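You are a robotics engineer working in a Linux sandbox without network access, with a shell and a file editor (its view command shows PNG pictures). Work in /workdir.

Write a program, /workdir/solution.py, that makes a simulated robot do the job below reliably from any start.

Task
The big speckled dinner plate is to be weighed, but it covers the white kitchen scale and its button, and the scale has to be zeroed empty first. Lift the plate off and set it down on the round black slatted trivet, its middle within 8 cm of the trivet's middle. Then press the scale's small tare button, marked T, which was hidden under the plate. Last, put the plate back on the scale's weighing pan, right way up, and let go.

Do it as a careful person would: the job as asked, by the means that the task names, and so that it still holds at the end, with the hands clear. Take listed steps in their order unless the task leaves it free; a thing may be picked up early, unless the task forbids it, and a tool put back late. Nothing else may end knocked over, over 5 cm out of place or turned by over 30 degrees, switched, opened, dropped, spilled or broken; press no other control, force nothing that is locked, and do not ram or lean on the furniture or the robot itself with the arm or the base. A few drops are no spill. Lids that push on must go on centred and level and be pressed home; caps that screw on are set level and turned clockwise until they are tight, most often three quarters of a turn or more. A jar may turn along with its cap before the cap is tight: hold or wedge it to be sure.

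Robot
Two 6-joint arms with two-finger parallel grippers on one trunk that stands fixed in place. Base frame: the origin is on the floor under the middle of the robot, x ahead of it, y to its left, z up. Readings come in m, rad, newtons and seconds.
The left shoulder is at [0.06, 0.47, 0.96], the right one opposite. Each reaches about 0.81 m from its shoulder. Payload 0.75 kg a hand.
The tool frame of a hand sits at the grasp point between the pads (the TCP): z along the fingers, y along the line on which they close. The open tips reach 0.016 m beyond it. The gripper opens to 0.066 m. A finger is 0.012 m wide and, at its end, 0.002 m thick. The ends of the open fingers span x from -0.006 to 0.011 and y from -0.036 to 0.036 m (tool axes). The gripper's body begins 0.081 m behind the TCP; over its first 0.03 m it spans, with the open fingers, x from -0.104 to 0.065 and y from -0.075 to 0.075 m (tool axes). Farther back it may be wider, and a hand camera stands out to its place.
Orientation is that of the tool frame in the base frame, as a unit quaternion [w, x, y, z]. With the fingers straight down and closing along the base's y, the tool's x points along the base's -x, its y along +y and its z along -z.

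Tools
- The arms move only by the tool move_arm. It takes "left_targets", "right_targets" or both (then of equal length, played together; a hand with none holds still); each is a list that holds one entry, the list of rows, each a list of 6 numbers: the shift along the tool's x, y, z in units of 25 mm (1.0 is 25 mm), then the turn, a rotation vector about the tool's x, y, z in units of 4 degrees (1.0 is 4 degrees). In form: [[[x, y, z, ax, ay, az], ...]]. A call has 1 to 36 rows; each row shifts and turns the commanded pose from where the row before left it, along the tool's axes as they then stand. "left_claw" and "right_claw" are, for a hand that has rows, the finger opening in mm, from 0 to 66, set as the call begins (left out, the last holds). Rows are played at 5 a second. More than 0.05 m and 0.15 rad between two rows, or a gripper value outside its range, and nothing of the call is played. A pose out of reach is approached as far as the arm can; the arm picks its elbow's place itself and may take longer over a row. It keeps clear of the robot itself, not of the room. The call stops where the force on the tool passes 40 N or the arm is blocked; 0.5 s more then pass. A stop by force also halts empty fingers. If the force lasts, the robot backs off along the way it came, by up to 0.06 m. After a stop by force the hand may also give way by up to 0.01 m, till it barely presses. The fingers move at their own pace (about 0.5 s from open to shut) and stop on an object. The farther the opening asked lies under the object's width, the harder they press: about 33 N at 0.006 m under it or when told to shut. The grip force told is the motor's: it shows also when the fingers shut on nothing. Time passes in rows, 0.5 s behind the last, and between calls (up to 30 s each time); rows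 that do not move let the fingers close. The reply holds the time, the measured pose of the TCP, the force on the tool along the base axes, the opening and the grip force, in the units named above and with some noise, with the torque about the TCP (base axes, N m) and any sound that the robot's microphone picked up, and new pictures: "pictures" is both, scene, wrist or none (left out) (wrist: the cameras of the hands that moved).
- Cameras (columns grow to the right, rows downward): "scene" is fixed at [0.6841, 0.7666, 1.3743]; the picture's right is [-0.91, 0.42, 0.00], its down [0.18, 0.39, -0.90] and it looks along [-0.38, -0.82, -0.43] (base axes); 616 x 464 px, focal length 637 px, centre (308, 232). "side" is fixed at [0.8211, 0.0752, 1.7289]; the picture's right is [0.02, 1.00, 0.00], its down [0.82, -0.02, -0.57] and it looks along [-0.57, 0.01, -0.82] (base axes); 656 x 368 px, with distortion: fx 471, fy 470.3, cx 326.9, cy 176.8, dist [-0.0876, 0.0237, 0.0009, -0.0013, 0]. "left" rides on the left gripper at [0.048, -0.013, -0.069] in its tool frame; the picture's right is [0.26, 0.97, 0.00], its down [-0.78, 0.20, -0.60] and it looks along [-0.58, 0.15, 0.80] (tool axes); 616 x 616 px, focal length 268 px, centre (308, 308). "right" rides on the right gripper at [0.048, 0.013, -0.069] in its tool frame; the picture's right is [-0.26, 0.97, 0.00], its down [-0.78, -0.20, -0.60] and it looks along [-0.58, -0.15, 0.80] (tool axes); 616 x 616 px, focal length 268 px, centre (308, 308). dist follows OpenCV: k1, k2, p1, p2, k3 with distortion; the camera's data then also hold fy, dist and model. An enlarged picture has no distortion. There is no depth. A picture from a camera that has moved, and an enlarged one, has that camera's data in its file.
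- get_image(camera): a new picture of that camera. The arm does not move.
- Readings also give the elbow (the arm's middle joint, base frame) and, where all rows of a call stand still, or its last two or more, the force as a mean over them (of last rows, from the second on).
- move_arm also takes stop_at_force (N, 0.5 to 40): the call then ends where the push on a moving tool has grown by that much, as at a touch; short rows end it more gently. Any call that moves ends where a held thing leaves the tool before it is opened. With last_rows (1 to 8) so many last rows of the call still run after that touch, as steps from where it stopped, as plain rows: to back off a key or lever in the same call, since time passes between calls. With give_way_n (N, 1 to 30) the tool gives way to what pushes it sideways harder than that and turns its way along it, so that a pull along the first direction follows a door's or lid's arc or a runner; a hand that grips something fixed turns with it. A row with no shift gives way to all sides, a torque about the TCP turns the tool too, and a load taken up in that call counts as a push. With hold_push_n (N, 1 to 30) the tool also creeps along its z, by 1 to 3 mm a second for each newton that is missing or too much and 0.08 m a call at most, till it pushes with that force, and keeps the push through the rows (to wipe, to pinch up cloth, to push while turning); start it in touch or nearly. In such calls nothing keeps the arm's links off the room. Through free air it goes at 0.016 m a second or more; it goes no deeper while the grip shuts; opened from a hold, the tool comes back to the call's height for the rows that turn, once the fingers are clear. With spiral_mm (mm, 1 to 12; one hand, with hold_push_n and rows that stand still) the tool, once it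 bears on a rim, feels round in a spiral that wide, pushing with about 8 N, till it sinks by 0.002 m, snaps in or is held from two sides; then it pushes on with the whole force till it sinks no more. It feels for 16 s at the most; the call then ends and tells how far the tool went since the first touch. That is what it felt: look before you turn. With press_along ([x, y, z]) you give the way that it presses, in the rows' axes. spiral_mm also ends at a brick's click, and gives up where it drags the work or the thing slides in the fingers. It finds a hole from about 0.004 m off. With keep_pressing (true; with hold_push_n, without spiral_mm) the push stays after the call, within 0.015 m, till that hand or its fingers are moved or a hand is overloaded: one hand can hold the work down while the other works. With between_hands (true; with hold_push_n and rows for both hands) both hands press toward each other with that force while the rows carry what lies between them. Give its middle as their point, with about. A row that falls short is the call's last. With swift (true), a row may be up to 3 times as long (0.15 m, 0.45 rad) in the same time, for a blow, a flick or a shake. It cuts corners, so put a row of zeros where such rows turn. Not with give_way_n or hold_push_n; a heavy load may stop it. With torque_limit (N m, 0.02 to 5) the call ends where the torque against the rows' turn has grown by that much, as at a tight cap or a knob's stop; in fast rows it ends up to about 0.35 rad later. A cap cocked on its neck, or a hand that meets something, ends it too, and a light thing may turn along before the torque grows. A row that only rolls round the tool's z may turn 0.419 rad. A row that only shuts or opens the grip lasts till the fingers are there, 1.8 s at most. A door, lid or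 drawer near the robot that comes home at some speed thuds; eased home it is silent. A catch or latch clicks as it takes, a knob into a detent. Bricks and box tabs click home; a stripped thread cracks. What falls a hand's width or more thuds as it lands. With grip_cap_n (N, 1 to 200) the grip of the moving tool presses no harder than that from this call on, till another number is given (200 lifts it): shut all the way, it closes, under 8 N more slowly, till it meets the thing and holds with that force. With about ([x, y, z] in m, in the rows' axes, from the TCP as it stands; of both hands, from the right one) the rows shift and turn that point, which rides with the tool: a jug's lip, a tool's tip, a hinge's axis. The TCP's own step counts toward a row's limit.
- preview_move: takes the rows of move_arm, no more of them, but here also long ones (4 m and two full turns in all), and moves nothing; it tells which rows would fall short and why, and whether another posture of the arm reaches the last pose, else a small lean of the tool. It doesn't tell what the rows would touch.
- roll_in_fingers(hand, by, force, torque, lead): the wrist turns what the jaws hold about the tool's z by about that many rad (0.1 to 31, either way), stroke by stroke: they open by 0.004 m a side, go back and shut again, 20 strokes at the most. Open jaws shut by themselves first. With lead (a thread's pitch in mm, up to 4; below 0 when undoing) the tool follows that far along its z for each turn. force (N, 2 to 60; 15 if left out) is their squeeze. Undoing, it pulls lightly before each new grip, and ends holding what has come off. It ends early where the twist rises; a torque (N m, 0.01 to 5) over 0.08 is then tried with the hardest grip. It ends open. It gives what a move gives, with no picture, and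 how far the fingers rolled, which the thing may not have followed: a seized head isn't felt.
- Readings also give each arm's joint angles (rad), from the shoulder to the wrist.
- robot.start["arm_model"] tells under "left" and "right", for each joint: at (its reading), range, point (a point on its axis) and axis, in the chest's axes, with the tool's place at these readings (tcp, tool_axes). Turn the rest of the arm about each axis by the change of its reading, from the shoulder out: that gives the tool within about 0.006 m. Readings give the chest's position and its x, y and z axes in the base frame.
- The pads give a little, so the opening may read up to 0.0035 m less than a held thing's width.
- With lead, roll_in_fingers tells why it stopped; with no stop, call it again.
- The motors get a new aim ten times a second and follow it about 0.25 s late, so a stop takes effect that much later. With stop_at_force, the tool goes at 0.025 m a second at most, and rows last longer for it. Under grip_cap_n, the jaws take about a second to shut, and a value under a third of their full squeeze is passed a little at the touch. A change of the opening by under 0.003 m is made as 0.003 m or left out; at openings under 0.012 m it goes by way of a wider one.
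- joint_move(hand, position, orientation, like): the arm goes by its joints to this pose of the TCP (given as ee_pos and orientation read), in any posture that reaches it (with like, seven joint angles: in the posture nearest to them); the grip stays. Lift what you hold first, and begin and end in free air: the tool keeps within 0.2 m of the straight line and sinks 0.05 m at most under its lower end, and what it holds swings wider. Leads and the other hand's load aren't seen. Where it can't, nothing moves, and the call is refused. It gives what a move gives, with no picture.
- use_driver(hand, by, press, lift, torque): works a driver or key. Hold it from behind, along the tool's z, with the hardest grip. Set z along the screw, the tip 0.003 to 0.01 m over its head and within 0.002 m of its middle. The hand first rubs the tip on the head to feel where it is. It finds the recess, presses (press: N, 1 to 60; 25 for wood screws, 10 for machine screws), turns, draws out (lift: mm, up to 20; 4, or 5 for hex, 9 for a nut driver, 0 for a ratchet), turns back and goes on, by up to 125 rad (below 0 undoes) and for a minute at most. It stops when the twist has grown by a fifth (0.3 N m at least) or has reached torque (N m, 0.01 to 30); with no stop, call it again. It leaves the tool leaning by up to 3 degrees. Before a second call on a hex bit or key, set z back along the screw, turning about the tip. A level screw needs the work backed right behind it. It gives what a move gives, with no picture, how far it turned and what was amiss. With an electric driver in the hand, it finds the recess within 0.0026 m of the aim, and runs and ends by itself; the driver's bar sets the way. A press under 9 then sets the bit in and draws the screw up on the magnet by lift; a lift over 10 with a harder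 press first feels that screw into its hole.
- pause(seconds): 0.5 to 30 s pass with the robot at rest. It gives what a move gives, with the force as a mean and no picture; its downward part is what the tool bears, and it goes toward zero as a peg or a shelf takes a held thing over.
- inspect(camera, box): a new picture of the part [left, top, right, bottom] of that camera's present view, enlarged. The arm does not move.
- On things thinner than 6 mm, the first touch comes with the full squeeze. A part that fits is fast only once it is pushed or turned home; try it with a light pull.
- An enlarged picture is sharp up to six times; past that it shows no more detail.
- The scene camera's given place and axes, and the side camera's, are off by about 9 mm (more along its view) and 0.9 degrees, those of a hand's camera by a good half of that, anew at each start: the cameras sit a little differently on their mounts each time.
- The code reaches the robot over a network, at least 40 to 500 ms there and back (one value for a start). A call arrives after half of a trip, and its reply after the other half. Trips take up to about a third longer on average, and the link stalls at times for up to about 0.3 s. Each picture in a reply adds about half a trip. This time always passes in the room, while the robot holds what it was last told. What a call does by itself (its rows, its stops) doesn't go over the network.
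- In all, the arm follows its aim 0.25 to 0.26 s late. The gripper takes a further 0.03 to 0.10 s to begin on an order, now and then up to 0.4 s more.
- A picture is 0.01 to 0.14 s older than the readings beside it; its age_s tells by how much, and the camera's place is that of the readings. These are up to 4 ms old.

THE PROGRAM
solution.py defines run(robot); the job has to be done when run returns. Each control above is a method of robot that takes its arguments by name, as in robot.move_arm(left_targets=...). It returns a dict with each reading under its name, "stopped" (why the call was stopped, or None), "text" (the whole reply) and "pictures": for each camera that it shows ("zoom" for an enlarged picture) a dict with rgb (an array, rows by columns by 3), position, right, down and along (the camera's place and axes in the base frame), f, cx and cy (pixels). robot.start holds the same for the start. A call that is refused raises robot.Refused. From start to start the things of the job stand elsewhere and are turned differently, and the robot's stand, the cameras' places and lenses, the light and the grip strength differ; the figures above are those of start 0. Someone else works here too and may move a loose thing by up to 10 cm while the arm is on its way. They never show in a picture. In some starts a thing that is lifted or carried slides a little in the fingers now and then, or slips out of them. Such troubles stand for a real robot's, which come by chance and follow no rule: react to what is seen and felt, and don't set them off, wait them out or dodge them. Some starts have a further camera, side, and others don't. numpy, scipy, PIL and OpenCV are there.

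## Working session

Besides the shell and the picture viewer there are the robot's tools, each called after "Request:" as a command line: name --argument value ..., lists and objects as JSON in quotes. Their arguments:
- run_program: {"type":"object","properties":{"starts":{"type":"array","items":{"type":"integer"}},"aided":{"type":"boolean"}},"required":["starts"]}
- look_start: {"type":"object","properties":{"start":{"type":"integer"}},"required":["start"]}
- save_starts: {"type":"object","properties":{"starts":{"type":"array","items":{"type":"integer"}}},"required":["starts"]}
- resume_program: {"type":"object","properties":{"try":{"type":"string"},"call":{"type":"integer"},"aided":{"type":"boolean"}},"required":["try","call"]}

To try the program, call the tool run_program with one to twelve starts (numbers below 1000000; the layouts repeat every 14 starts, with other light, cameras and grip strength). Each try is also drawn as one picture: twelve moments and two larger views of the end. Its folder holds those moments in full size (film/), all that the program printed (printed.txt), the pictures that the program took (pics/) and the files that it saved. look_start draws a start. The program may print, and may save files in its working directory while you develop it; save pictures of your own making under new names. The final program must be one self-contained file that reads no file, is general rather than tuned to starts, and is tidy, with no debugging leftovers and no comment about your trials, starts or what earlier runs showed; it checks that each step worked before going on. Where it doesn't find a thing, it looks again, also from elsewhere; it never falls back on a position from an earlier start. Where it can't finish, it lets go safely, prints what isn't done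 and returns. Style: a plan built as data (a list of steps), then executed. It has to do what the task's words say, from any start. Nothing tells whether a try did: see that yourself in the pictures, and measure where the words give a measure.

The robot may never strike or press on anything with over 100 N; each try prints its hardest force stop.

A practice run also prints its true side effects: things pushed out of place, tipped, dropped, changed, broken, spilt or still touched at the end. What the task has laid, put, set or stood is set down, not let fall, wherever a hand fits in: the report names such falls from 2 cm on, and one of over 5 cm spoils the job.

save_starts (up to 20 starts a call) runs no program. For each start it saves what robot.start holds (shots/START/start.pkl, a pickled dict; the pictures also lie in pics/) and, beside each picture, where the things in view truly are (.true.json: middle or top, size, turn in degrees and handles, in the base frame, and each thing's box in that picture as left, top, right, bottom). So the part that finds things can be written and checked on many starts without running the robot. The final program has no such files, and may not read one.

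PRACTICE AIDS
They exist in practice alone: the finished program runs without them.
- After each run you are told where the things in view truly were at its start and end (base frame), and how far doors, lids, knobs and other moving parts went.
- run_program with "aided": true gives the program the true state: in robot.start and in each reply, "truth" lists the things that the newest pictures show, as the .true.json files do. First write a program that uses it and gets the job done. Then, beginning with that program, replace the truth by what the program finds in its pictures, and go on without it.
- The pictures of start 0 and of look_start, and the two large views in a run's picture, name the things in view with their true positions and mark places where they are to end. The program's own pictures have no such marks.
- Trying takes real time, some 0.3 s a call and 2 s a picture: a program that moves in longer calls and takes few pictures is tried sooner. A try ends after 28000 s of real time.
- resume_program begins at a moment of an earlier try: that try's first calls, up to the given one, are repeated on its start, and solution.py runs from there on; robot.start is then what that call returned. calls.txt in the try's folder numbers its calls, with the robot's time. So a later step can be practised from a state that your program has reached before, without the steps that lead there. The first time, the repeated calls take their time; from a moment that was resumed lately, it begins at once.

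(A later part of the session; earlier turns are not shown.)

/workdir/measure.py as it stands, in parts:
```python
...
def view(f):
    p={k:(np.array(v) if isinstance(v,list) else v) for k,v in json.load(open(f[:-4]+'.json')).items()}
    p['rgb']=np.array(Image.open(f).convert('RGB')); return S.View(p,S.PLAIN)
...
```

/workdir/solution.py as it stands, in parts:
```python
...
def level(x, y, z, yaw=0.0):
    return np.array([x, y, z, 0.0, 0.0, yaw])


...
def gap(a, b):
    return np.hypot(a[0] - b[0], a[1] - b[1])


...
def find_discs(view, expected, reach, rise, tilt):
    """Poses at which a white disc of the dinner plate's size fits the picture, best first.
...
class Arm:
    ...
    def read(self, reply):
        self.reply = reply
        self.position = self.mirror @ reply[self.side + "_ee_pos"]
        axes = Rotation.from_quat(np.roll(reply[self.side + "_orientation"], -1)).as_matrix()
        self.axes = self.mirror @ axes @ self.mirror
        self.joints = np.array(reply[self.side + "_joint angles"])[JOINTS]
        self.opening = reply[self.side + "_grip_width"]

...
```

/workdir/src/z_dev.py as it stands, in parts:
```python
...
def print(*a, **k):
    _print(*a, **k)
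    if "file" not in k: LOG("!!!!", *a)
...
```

Request:
run_program --starts '[7013,7014,7015,7016,7017,7018,7019,7020,7021,7022,7023,7024]'

```text
start 7013: the program ran to its end; ended at 140 s after 121 calls; force stops 0; side effects: none; picture: runs/037_start7013/film.png
truly, at the start (base frame, m): dinner plate middle [0.449, 0.205, 0.939], turned -90.0 degrees; trivet top [0.429, -0.111, 0.928], turned -174.0 degrees; kitchen scale pan top [0.489, 0.205, 0.928], turned -90.0 degrees; kitchen scale middle [0.471, 0.205, 0.919], turned -90.0 degrees; trivet middle [0.429, -0.111, 0.919], turned -174.0 degrees; igniter button middle [0.54, -0.707, 0.951], slid to -0.0 (shut 0.0, open 0.006); chilli seed bowl middle [0.64, -0.5, 0.929], turned -90.0 degrees; sauce bowl middle [0.665, 0.035, 0.944], turned -90.0 degrees; serving plate middle [0.68, 0.275, 0.92], turned -90.0 degrees; front left burner knob middle [0.522, -0.772, 0.954], turned to 0.0 degrees (shut 0.0, open 170.0); tablespoon middle [0.625, -0.335, 0.919], turned 82.0 degrees
truly, at the end (base frame, m): dinner plate middle [0.485, 0.201, 0.939], turned -84.0 degrees; trivet top [0.429, -0.111, 0.928], turned -174.0 degrees; kitchen scale tare button middle [0.385, 0.15, 0.929], slid to -0.0 (shut 0.0, open 0.002); kitchen scale pan top [0.489, 0.205, 0.928], turned -90.0 degrees; kitchen scale middle [0.471, 0.205, 0.919], turned -90.0 degrees; trivet middle [0.429, -0.111, 0.919], turned -174.0 degrees; serving plate middle [0.68, 0.275, 0.92], turned -90.0 degrees; sauce bowl middle [0.665, 0.035, 0.944], turned -90.0 degrees; tablespoon middle [0.625, -0.335, 0.919], turned 82.0 degrees
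truly, parts that move: igniter button slides from 0 (shut) to 6 (open) mm: -0 at the start, -0 to -0 on the way, -0 at the end; front left burner knob turns from 0 (shut) to 170 (open) degrees: 0 at the start, 0 to 0 on the way, 0 at the end; kitchen scale tare button slides from 0 (shut) to 2 (open) mm: -0 at the start, -0 to 2 on the way, -0 at the end; right pan cupboard door turns from 0 (shut) to 108 (open) degrees: 0 at the start, 0 to 0 on the way, 0 at the end; top drawer unit drawer slides from 0 (shut) to 475 (open) mm: 0 at the start, 0 to 0 on the way, 0 at the end; second drawer unit drawer slides from 0 (shut) to 475 (open) mm: 0 at the start, 0 to 0 on the way, 0 at the end
Done: the plate is back on the zeroed scale.

start 7014: the program ran to its end; ended at 137 s after 124 calls; force stops 0; side effects: none; picture: runs/037_start7014/film.png
truly, at the start (base frame, m): dinner plate middle [0.449, 0.255, 0.939], turned -90.0 degrees; trivet top [0.446, -0.076, 0.928], turned -36.0 degrees; kitchen scale pan top [0.489, 0.255, 0.928], turned -90.0 degrees; kitchen scale middle [0.471, 0.255, 0.919], turned -90.0 degrees; igniter button middle [0.54, -0.657, 0.951], slid to -0.0 (shut 0.0, open 0.006); front left burner knob middle [0.522, -0.722, 0.954], turned to 0.0 degrees (shut 0.0, open 170.0); chilli seed bowl middle [0.64, -0.45, 0.929], turned -90.0 degrees; steel skimmer middle [0.608, -0.765, 1.103], turned -142.0 degrees
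truly, at the end (base frame, m): dinner plate middle [0.486, 0.258, 0.939], turned -84.0 degrees; trivet top [0.446, -0.076, 0.928], turned -36.0 degrees; kitchen scale tare button middle [0.385, 0.2, 0.929], slid to -0.0 (shut 0.0, open 0.002); kitchen scale pan top [0.489, 0.255, 0.928], turned -90.0 degrees; kitchen scale middle [0.471, 0.255, 0.919], turned -90.0 degrees; trivet middle [0.446, -0.076, 0.919], turned -36.0 degrees; serving plate middle [0.68, 0.325, 0.92], turned -90.0 degrees; sauce bowl middle [0.665, 0.085, 0.944], turned -90.0 degrees; tablespoon middle [0.625, -0.285, 0.919], turned 82.0 degrees
truly, parts that move: igniter button slides from 0 (shut) to 6 (open) mm: -0 at the start, -0 to -0 on the way, -0 at the end; front left burner knob turns from 0 (shut) to 170 (open) degrees: 0 at the start, 0 to 0 on the way, 0 at the end; kitchen scale tare button slides from 0 (shut) to 2 (open) mm: -0 at the start, -0 to 2 on the way, -0 at the end; right pan cupboard door turns from 0 (shut) to 108 (open) degrees: 0 at the start, 0 to 0 on the way, 0 at the end; top drawer unit drawer slides from 0 (shut) to 475 (open) mm: 0 at the start, 0 to 0 on the way, 0 at the end; second drawer unit drawer slides from 0 (shut) to 475 (open) mm: 0 at the start, 0 to 0 on the way, 0 at the end
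Done: the plate is back on the zeroed scale.

start 7015: the program ran to its end; ended at 137 s after 115 calls; force stops 0; side effects: none; picture: runs/037_start7015/film.png
truly, at the start (base frame, m): dinner plate middle [0.449, 0.205, 0.939], turned -90.0 degrees; trivet top [0.394, -0.056, 0.928], turned 11.0 degrees; kitchen scale pan top [0.489, 0.205, 0.928], turned -90.0 degrees; trivet middle [0.394, -0.056, 0.919], turned 11.0 degrees; kitchen scale middle [0.471, 0.205, 0.919], turned -90.0 degrees; sauce bowl middle [0.665, 0.035, 0.944], turned -90.0 degrees; serving plate middle [0.68, 0.275, 0.92], turned -90.0 degrees
truly, at the end (base frame, m): dinner plate middle [0.485, 0.202, 0.939], turned -86.0 degrees; trivet top [0.394, -0.056, 0.928], turned 11.0 degrees; kitchen scale tare button middle [0.385, 0.15, 0.929], slid to -0.0 (shut 0.0, open 0.002); kitchen scale pan top [0.489, 0.205, 0.928], turned -90.0 degrees; kitchen scale middle [0.471, 0.205, 0.919], turned -90.0 degrees; trivet middle [0.394, -0.056, 0.919], turned 11.0 degrees; serving plate middle [0.68, 0.275, 0.92], turned -90.0 degrees; sauce bowl middle [0.665, 0.035, 0.944], turned -90.0 degrees; tablespoon middle [0.625, -0.335, 0.919], turned 82.0 degrees
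truly, parts that move: kitchen scale tare button slides from 0 (shut) to 2 (open) mm: -0 at the start, -0 to 2 on the way, -0 at the end; right pan cupboard door turns from 0 (shut) to 108 (open) degrees: 0 at the start, 0 to 0 on the way, 0 at the end; top drawer unit drawer slides from 0 (shut) to 475 (open) mm: 0 at the start, 0 to 0 on the way, 0 at the end
Done: the plate is back on the zeroed scale.

start 7016: the program ran to its end; ended at 150 s after 118 calls; force stops 0; side effects: none; picture: runs/037_start7016/film.png
truly, at the start (base frame, m): dinner plate middle [0.449, 0.255, 0.939], turned -90.0 degrees; trivet top [0.409, -0.025, 0.928], turned -114.0 degrees; kitchen scale tare button middle [0.385, 0.2, 0.929], slid to -0.0 (shut 0.0, open 0.002); kitchen scale pan top [0.489, 0.255, 0.928], turned -90.0 degrees; kitchen scale middle [0.471, 0.255, 0.919], turned -90.0 degrees; front left burner knob middle [0.522, -0.722, 0.954], turned to 0.0 degrees (shut 0.0, open 170.0); trivet middle [0.409, -0.025, 0.919], turned -114.0 degrees; chilli seed bowl middle [0.64, -0.45, 0.929], turned -90.0 degrees; serving plate middle [0.68, 0.325, 0.92], turned -90.0 degrees; steel skimmer middle [0.608, -0.765, 1.103], turned -142.0 degrees
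truly, at the end (base frame, m): dinner plate middle [0.485, 0.246, 0.939], turned -88.0 degrees; trivet top [0.409, -0.025, 0.928], turned -114.0 degrees; kitchen scale tare button middle [0.386, 0.2, 0.929], slid to -0.0 (shut 0.0, open 0.002); kitchen scale pan top [0.491, 0.254, 0.928], turned -90.0 degrees; kitchen scale middle [0.473, 0.255, 0.919], turned -90.0 degrees; trivet middle [0.409, -0.025, 0.919], turned -114.0 degrees; serving plate middle [0.68, 0.325, 0.92], turned -90.0 degrees; sauce bowl middle [0.665, 0.085, 0.944], turned -90.0 degrees; tablespoon middle [0.625, -0.285, 0.919], turned 82.0 degrees
truly, parts that move: kitchen scale tare button slides from 0 (shut) to 2 (open) mm: -0 at the start, -0 to 2 on the way, -0 at the end; front left burner knob turns from 0 (shut) to 170 (open) degrees: 0 at the start, 0 to 0 on the way, 0 at the end; right pan cupboard door turns from 0 (shut) to 108 (open) degrees: 0 at the start, 0 to 0 on the way, 0 at the end; top drawer unit drawer slides from 0 (shut) to 475 (open) mm: 0 at the start, 0 to 0 on the way, 0 at the end
Done: the plate is back on the zeroed scale.

start 7017: the program ran to its end; ended at 165 s after 115 calls; force stops 0; side effects: none; picture: runs/037_start7017/film.png
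truly, at the start (base frame, m): dinner plate middle [0.499, 0.155, 0.939], turned -90.0 degrees; trivet top [0.481, -0.085, 0.928], turned -122.0 degrees; kitchen scale pan top [0.539, 0.155, 0.928], turned -90.0 degrees; trivet middle [0.481, -0.085, 0.919], turned -122.0 degrees; kitchen scale middle [0.521, 0.155, 0.919], turned -90.0 degrees
truly, at the end (base frame, m): dinner plate middle [0.533, 0.149, 0.939], turned -87.0 degrees; trivet top [0.481, -0.085, 0.928], turned -122.0 degrees; kitchen scale tare button middle [0.435, 0.1, 0.929], slid to -0.0 (shut 0.0, open 0.002); kitchen scale pan top [0.539, 0.155, 0.928], turned -90.0 degrees; kitchen scale middle [0.521, 0.155, 0.919], turned -90.0 degrees; trivet middle [0.481, -0.085, 0.919], turned -122.0 degrees; serving plate middle [0.73, 0.225, 0.92], turned -90.0 degrees; sauce bowl middle [0.715, -0.015, 0.944], turned -90.0 degrees
truly, parts that move: kitchen scale tare button slides from 0 (shut) to 2 (open) mm: -0 at the start, -0 to 2 on the way, -0 at the end; right pan cupboard door turns from 0 (shut) to 108 (open) degrees: 0 at the start, 0 to 0 on the way, 0 at the end; top drawer unit drawer slides from 0 (shut) to 475 (open) mm: 0 at the start, 0 to 0 on the way, 0 at the end
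Done: the plate is back on the zeroed scale.

start 7018: the program ran to its end; ended at 131 s after 118 calls; force stops 0; side effects: none; picture: runs/037_start7018/film.png
truly, at the start (base frame, m): dinner plate middle [0.399, 0.255, 0.939], turned -90.0 degrees; trivet top [0.356, 0.033, 0.928], turned 63.0 degrees; kitchen scale pan top [0.439, 0.255, 0.928], turned -90.0 degrees; kitchen scale middle [0.421, 0.255, 0.919], turned -90.0 degrees; igniter button middle [0.49, -0.657, 0.951], slid to -0.0 (shut 0.0, open 0.006); front left burner knob middle [0.472, -0.722, 0.954], turned to 0.0 degrees (shut 0.0, open 170.0); chilli seed bowl middle [0.59, -0.45, 0.929], turned -90.0 degrees; steel skimmer middle [0.558, -0.765, 1.103], turned -142.0 degrees; steel kadai middle [0.622, -0.71, 1.076], turned -89.0 degrees; serving plate middle [0.63, 0.325, 0.92], turned -90.0 degrees; tablespoon middle [0.575, -0.285, 0.919], turned 82.0 degrees; large burner head middle [0.622, -0.71, 1.008], turned -15.0 degrees; pan support middle [0.622, -0.71, 1.012], turned -43.0 degrees; garlic bulb middle [0.6, 0.635, 0.947], turned -70.0 degrees; teaspoon middle [0.64, 0.495, 0.917], turned -10.0 degrees
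truly, at the end (base frame, m): dinner plate middle [0.434, 0.261, 0.939], turned -79.0 degrees; trivet top [0.356, 0.033, 0.928], turned 63.0 degrees; kitchen scale tare button middle [0.335, 0.2, 0.929], slid to -0.0 (shut 0.0, open 0.002); kitchen scale pan top [0.439, 0.255, 0.928], turned -90.0 degrees; kitchen scale middle [0.421, 0.255, 0.919], turned -90.0 degrees; trivet middle [0.356, 0.033, 0.919], turned 63.0 degrees; serving plate middle [0.63, 0.325, 0.92], turned -90.0 degrees; tablespoon middle [0.575, -0.285, 0.919], turned 82.0 degrees; sauce bowl middle [0.615, 0.085, 0.944], turned -90.0 degrees
truly, parts that move: igniter button slides from 0 (shut) to 6 (open) mm: -0 at the start, -0 to -0 on the way, -0 at the end; front left burner knob turns from 0 (shut) to 170 (open) degrees: 0 at the start, 0 to 0 on the way, 0 at the end; kitchen scale tare button slides from 0 (shut) to 2 (open) mm: -0 at the start, -0 to 2 on the way, -0 at the end; right pan cupboard door turns from 0 (shut) to 108 (open) degrees: 0 at the start, 0 to 0 on the way, 0 at the end; top drawer unit drawer slides from 0 (shut) to 475 (open) mm: 0 at the start, 0 to 0 on the way, 0 at the end
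Done: the plate is back on the zeroed scale.

start 7019: the program ran to its end; ended at 132 s after 115 calls; force stops 0; side effects: none; picture: runs/037_start7019/film.png
truly, at the start (base frame, m): dinner plate middle [0.399, 0.205, 0.939], turned -90.0 degrees; trivet top [0.39, 0.004, 0.928], turned -87.0 degrees; kitchen scale pan top [0.439, 0.205, 0.928], turned -90.0 degrees; kitchen scale middle [0.421, 0.205, 0.919], turned -90.0 degrees; serving plate middle [0.63, 0.275, 0.92], turned -90.0 degrees; garlic bulb middle [0.6, 0.585, 0.947], turned -70.0 degrees; teaspoon middle [0.64, 0.445, 0.917], turned -10.0 degrees; chilli seed bowl middle [0.59, -0.5, 0.929], turned -90.0 degrees; ginger root middle [0.69, 0.595, 0.932], turned -80.0 degrees; front left burner knob middle [0.472, -0.772, 0.954], turned to 0.0 degrees (shut 0.0, open 170.0); tablespoon middle [0.575, -0.335, 0.919], turned 82.0 degrees; plastic board middle [0.645, 0.66, 0.915], turned -88.0 degrees; chilli middle [0.595, 0.72, 0.931], turned -95.0 degrees; trivet middle [0.39, 0.004, 0.919], turned -87.0 degrees; chilli middle [0.635, 0.716, 0.932], turned -89.0 degrees; steel skimmer middle [0.558, -0.815, 1.103], turned -142.0 degrees
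truly, at the end (base frame, m): dinner plate middle [0.436, 0.201, 0.939], turned -84.0 degrees; trivet top [0.39, 0.004, 0.928], turned -87.0 degrees; kitchen scale tare button middle [0.336, 0.15, 0.929], slid to -0.0 (shut 0.0, open 0.002); kitchen scale pan top [0.44, 0.205, 0.928], turned -90.0 degrees; kitchen scale middle [0.422, 0.205, 0.919], turned -90.0 degrees; trivet middle [0.39, 0.004, 0.919], turned -87.0 degrees; serving plate middle [0.63, 0.275, 0.92], turned -90.0 degrees; sauce bowl middle [0.615, 0.035, 0.944], turned -90.0 degrees; tablespoon middle [0.575, -0.335, 0.919], turned 82.0 degrees
truly, parts that move: front left burner knob turns from 0 (shut) to 170 (open) degrees: 0 at the start, 0 to 0 on the way, 0 at the end; kitchen scale tare button slides from 0 (shut) to 2 (open) mm: -0 at the start, -0 to 2 on the way, -0 at the end; right pan cupboard door turns from 0 (shut) to 108 (open) degrees: 0 at the start, 0 to 0 on the way, 0 at the end; top drawer unit drawer slides from 0 (shut) to 475 (open) mm: 0 at the start, 0 to 0 on the way, 0 at the end
Done: the plate is back on the zeroed scale.

start 7020: the program ran to its end; ended at 128 s after 118 calls; force stops 0; side effects: none; picture: runs/037_start7020/film.png
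truly, at the start (base frame, m): dinner plate middle [0.399, 0.055, 0.939], turned -90.0 degrees; trivet top [0.395, -0.168, 0.928], turned 14.0 degrees; kitchen scale pan top [0.439, 0.055, 0.928], turned -90.0 degrees; kitchen scale middle [0.421, 0.055, 0.919], turned -90.0 degrees; trivet middle [0.395, -0.168, 0.919], turned 14.0 degrees; serving plate middle [0.63, 0.125, 0.92], turned -90.0 degrees; sauce bowl middle [0.615, -0.115, 0.944], turned -90.0 degrees
truly, at the end (base frame, m): dinner plate middle [0.435, 0.056, 0.939], turned -83.0 degrees; trivet top [0.395, -0.168, 0.928], turned 14.0 degrees; kitchen scale tare button middle [0.335, 0.0, 0.929], slid to -0.0 (shut 0.0, open 0.002); kitchen scale pan top [0.439, 0.055, 0.928], turned -90.0 degrees; kitchen scale middle [0.421, 0.055, 0.919], turned -90.0 degrees; trivet middle [0.395, -0.168, 0.919], turned 14.0 degrees; sauce bowl middle [0.615, -0.115, 0.944], turned -90.0 degrees; serving plate middle [0.63, 0.125, 0.92], turned -90.0 degrees
truly, parts that move: right pan cupboard door turns from 0 (shut) to 108 (open) degrees: 0 at the start, 0 to 0 on the way, 0 at the end; kitchen scale tare button slides from 0 (shut) to 2 (open) mm: -0 at the start, -0 to 2 on the way, -0 at the end; top drawer unit drawer slides from 0 (shut) to 475 (open) mm: 0 at the start, 0 to 0 on the way, 0 at the end
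Done: the plate is back on the zeroed scale.

start 7021: the program ran to its end; ended at 168 s after 118 calls; force stops 0; side effects: none; picture: runs/037_start7021/film.png
truly, at the start (base frame, m): dinner plate middle [0.449, 0.205, 0.939], turned -90.0 degrees; trivet top [0.438, -0.067, 0.928], turned 25.0 degrees; kitchen scale pan top [0.489, 0.205, 0.928], turned -90.0 degrees; trivet middle [0.438, -0.067, 0.919], turned 25.0 degrees; kitchen scale middle [0.471, 0.205, 0.919], turned -90.0 degrees; serving plate middle [0.68, 0.275, 0.92], turned -90.0 degrees; teaspoon middle [0.69, 0.445, 0.917], turned -10.0 degrees; garlic bulb middle [0.65, 0.585, 0.947], turned -70.0 degrees; sauce bowl middle [0.665, 0.035, 0.944], turned -90.0 degrees
truly, at the end (base frame, m): dinner plate middle [0.483, 0.203, 0.939], turned -86.0 degrees; trivet top [0.438, -0.067, 0.928], turned 25.0 degrees; kitchen scale tare button middle [0.385, 0.15, 0.929], slid to -0.0 (shut 0.0, open 0.002); kitchen scale pan top [0.489, 0.205, 0.928], turned -90.0 degrees; kitchen scale middle [0.471, 0.205, 0.919], turned -90.0 degrees; trivet middle [0.438, -0.067, 0.919], turned 25.0 degrees; serving plate middle [0.68, 0.275, 0.92], turned -90.0 degrees; sauce bowl middle [0.665, 0.035, 0.944], turned -90.0 degrees; tablespoon middle [0.625, -0.335, 0.919], turned 82.0 degrees
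truly, parts that move: kitchen scale tare button slides from 0 (shut) to 2 (open) mm: -0 at the start, -0 to 2 on the way, -0 at the end; right pan cupboard door turns from 0 (shut) to 108 (open) degrees: 0 at the start, 0 to 0 on the way, 0 at the end; top drawer unit drawer slides from 0 (shut) to 475 (open) mm: 0 at the start, 0 to 0 on the way, 0 at the end
Done: the plate is back on the zeroed scale.

start 7022: the program ran to its end; ended at 156 s after 118 calls; force stops 0; side effects: none; picture: runs/037_start7022/film.png
truly, at the start (base frame, m): dinner plate middle [0.449, 0.205, 0.939], turned -90.0 degrees; trivet top [0.456, -0.066, 0.928], turned -100.0 degrees; kitchen scale pan top [0.489, 0.205, 0.928], turned -90.0 degrees; kitchen scale middle [0.471, 0.205, 0.919], turned -90.0 degrees; trivet middle [0.456, -0.066, 0.919], turned -100.0 degrees; igniter button middle [0.54, -0.707, 0.951], slid to -0.0 (shut 0.0, open 0.006); chilli seed bowl middle [0.64, -0.5, 0.929], turned -90.0 degrees; front left burner knob middle [0.522, -0.772, 0.954], turned to 0.0 degrees (shut 0.0, open 170.0); tablespoon middle [0.625, -0.335, 0.919], turned 82.0 degrees
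truly, at the end (base frame, m): dinner plate middle [0.484, 0.202, 0.939], turned -94.0 degrees; trivet top [0.456, -0.066, 0.928], turned -100.0 degrees; kitchen scale tare button middle [0.385, 0.15, 0.929], slid to -0.0 (shut 0.0, open 0.002); kitchen scale pan top [0.489, 0.205, 0.928], turned -90.0 degrees; kitchen scale middle [0.471, 0.205, 0.919], turned -90.0 degrees; trivet middle [0.456, -0.066, 0.919], turned -100.0 degrees; serving plate middle [0.68, 0.275, 0.92], turned -90.0 degrees; sauce bowl middle [0.665, 0.035, 0.944], turned -90.0 degrees; tablespoon middle [0.625, -0.335, 0.919], turned 82.0 degrees
truly, parts that move: igniter button slides from 0 (shut) to 6 (open) mm: -0 at the start, -0 to -0 on the way, -0 at the end; front left burner knob turns from 0 (shut) to 170 (open) degrees: 0 at the start, 0 to 0 on the way, 0 at the end; kitchen scale tare button slides from 0 (shut) to 2 (open) mm: -0 at the start, -0 to 2 on the way, -0 at the end; right pan cupboard door turns from 0 (shut) to 108 (open) degrees: 0 at the start, 0 to 0 on the way, 0 at the end; top drawer unit drawer slides from 0 (shut) to 475 (open) mm: 0 at the start, 0 to 0 on the way, 0 at the end; second drawer unit drawer slides from 0 (shut) to 475 (open) mm: 0 at the start, 0 to 0 on the way, 0 at the end
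Done: the plate is back on the zeroed scale.

start 7023: the program ran to its end; ended at 160 s after 118 calls; force stops 0; side effects: none; picture: runs/037_start7023/film.png
truly, at the start (base frame, m): dinner plate middle [0.399, 0.205, 0.939], turned -90.0 degrees; trivet top [0.377, -0.042, 0.928], turned 127.0 degrees; kitchen scale pan top [0.439, 0.205, 0.928], turned -90.0 degrees; trivet middle [0.377, -0.042, 0.919], turned 127.0 degrees; kitchen scale middle [0.421, 0.205, 0.919], turned -90.0 degrees; serving plate middle [0.63, 0.275, 0.92], turned -90.0 degrees; teaspoon middle [0.64, 0.445, 0.917], turned -10.0 degrees; sauce bowl middle [0.615, 0.035, 0.944], turned -90.0 degrees; garlic bulb middle [0.6, 0.585, 0.947], turned -70.0 degrees; tablespoon middle [0.575, -0.335, 0.919], turned 82.0 degrees; steel oil pot middle [0.767, 0.178, 0.945], turned -90.0 degrees; ginger root middle [0.69, 0.595, 0.932], turned -80.0 degrees
truly, at the end (base frame, m): dinner plate middle [0.435, 0.2, 0.939], turned -79.0 degrees; trivet top [0.377, -0.042, 0.928], turned 127.0 degrees; kitchen scale tare button middle [0.335, 0.15, 0.929], slid to -0.0 (shut 0.0, open 0.002); kitchen scale pan top [0.439, 0.205, 0.928], turned -90.0 degrees; kitchen scale middle [0.421, 0.205, 0.919], turned -90.0 degrees; trivet middle [0.377, -0.042, 0.919], turned 127.0 degrees; serving plate middle [0.63, 0.275, 0.92], turned -90.0 degrees; sauce bowl middle [0.615, 0.035, 0.944], turned -90.0 degrees; tablespoon middle [0.575, -0.335, 0.919], turned 82.0 degrees
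truly, parts that move: kitchen scale tare button slides from 0 (shut) to 2 (open) mm: -0 at the start, -0 to 2 on the way, -0 at the end; right pan cupboard door turns from 0 (shut) to 108 (open) degrees: 0 at the start, 0 to 0 on the way, 0 at the end; top drawer unit drawer slides from 0 (shut) to 475 (open) mm: 0 at the start, 0 to 0 on the way, 0 at the end
Done: the plate is back on the zeroed scale.

start 7024: the program ran to its end; ended at 125 s after 115 calls; force stops 0; side effects: none; picture: runs/037_start7024/film.png
truly, at the start (base frame, m): dinner plate middle [0.399, 0.205, 0.939], turned -90.0 degrees; trivet top [0.343, -0.052, 0.928], turned -93.0 degrees; kitchen scale pan top [0.439, 0.205, 0.928], turned -90.0 degrees; kitchen scale middle [0.421, 0.205, 0.919], turned -90.0 degrees; serving plate middle [0.63, 0.275, 0.92], turned -90.0 degrees; chilli seed bowl middle [0.59, -0.5, 0.929], turned -90.0 degrees; teaspoon middle [0.64, 0.445, 0.917], turned -10.0 degrees; tablespoon middle [0.575, -0.335, 0.919], turned 82.0 degrees; garlic bulb middle [0.6, 0.585, 0.947], turned -70.0 degrees; trivet middle [0.343, -0.052, 0.919], turned -93.0 degrees; steel skimmer middle [0.558, -0.815, 1.103], turned -142.0 degrees; steel kadai middle [0.622, -0.76, 1.076], turned -89.0 degrees
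truly, at the end (base frame, m): dinner plate middle [0.433, 0.203, 0.939], turned -89.0 degrees; trivet top [0.343, -0.052, 0.928], turned -93.0 degrees; kitchen scale tare button middle [0.335, 0.15, 0.929], slid to -0.0 (shut 0.0, open 0.002); kitchen scale pan top [0.439, 0.205, 0.928], turned -90.0 degrees; kitchen scale middle [0.421, 0.205, 0.919], turned -90.0 degrees; trivet middle [0.343, -0.052, 0.919], turned -93.0 degrees; serving plate middle [0.63, 0.275, 0.92], turned -90.0 degrees; sauce bowl middle [0.615, 0.035, 0.944], turned -90.0 degrees; tablespoon middle [0.575, -0.335, 0.919], turned 82.0 degrees
truly, parts that move: kitchen scale tare button slides from 0 (shut) to 2 (open) mm: -0 at the start, -0 to 2 on the way, -0 at the end; right pan cupboard door turns from 0 (shut) to 108 (open) degrees: 0 at the start, 0 to 0 on the way, 0 at the end; top drawer unit drawer slides from 0 (shut) to 475 (open) mm: 0 at the start, 0 to 0 on the way, 0 at the end
Done: the plate is back on the zeroed scale.
```

```bash
cd /workdir && python measure.py 037; cmp solution.py runs/037_start7024/solution.py && cmp solution.py runs/035_start7001/solution.py && echo "same file"
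cat > m3.py <<'E'
# plate movement while it should be at rest on the trivet, from the observer's pictures of the unaided tries
import glob,re,json,numpy as np
from PIL import Image
import solution as S
exec(open('measure.py').read().split('tiles=[]')[0].split('import solution as S')[1])
for run in sorted(glob.glob('runs/035_start*')+glob.glob('runs/037_start*')):
    pics=[p for p in sorted(glob.glob(run+'/pics/*.png')) if not p.split('/')[-1].startswith('000')]
    kinds=''.join('L' if 'left' in p else 'R' for p in pics)
    m=list(re.finditer('LLL+',kinds))[-2]; out=[]
    for seq,guess in ((pics[m.start()-7:m.start()-1],S.level(0.42,-0.07,S.RIM_Z)),(pics[-6:],S.level(0.48,0.18,S.RIM_Z))):
        a=S.find_discs(view(seq[0]),guess,0.18,0.06,12)[0]; b=S.find_discs(view(seq[-1]),a,0.04,0.04,12)[0]
        out.append(round(1000*S.gap(a,b)))
    print(run[-4:],out,end='; ',flush=True)
E
python m3.py
```

```text
runs/037_start7013 plate-trivet 13 mm Done: the plate is back on the zeroed scale.
runs/037_start7014 plate-trivet 16 mm Done: the plate is back on the zeroed scale.
runs/037_start7015 plate-trivet 8 mm Done: the plate is back on the zeroed scale.
runs/037_start7016 plate-trivet 11 mm Done: the plate is back on the zeroed scale.
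runs/037_start7017 plate-trivet 9 mm Done: the plate is back on the zeroed scale.
runs/037_start7018 plate-trivet 11 mm Done: the plate is back on the zeroed scale.
runs/037_start7019 plate-trivet 18 mm Done: the plate is back on the zeroed scale.
runs/037_start7020 plate-trivet 10 mm Done: the plate is back on the zeroed scale.
runs/037_start7021 plate-trivet 15 mm Done: the plate is back on the zeroed scale.
runs/037_start7022 plate-trivet 11 mm Done: the plate is back on the zeroed scale.
runs/037_start7023 plate-trivet 4 mm Done: the plate is back on the zeroed scale.
runs/037_start7024 plate-trivet 11 mm Done: the plate is back on the zeroed scale.
same file
7001 [0, 1]; 7002 [0, 1]; 7003 [0, 1]; 7004 [0, 2]; 7005 [0, 1]; 7006 [0, 0]; 7007 [0, 1]; 7008 [0, 1]; 7009 [0, 1]; 7010 [0, 1]; 7011 [0, 1]; 7012 [18, 1]; 7013 [2, 1]; 7014 [0, 1]; 7015 [0, 2]; 7016 [0, 2]; 7017 [0, 0]; 7018 [0, 0]; 7019 [0, 1]; 7020 [0, 0]; 7021 [0, 1]; 7022 [0, 0]; 7023 [0, 1]; 7024 [0, 0]; 
```

View /workdir/runs/037_start7016/film.png

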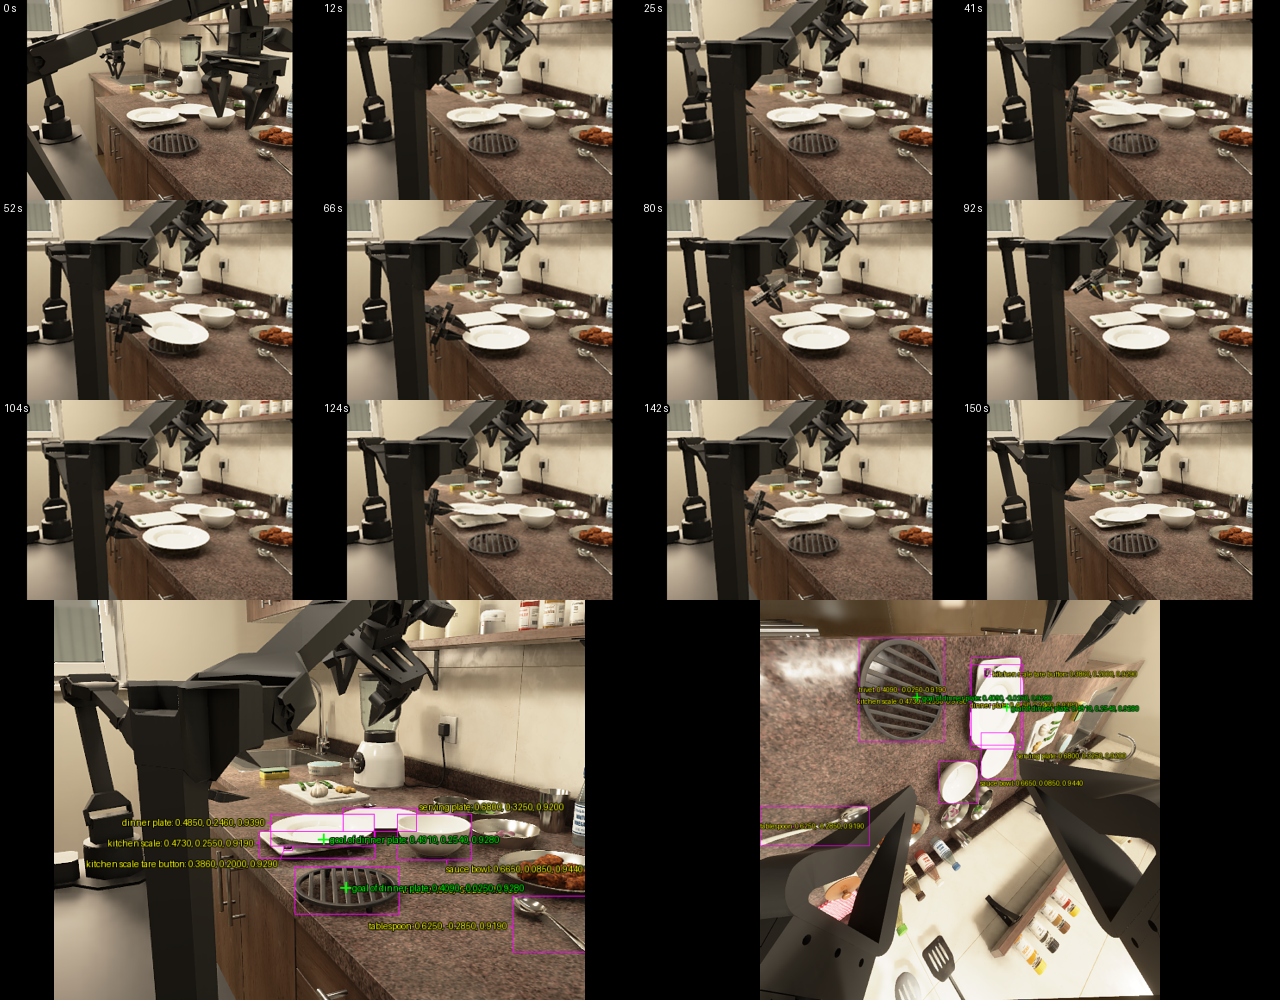

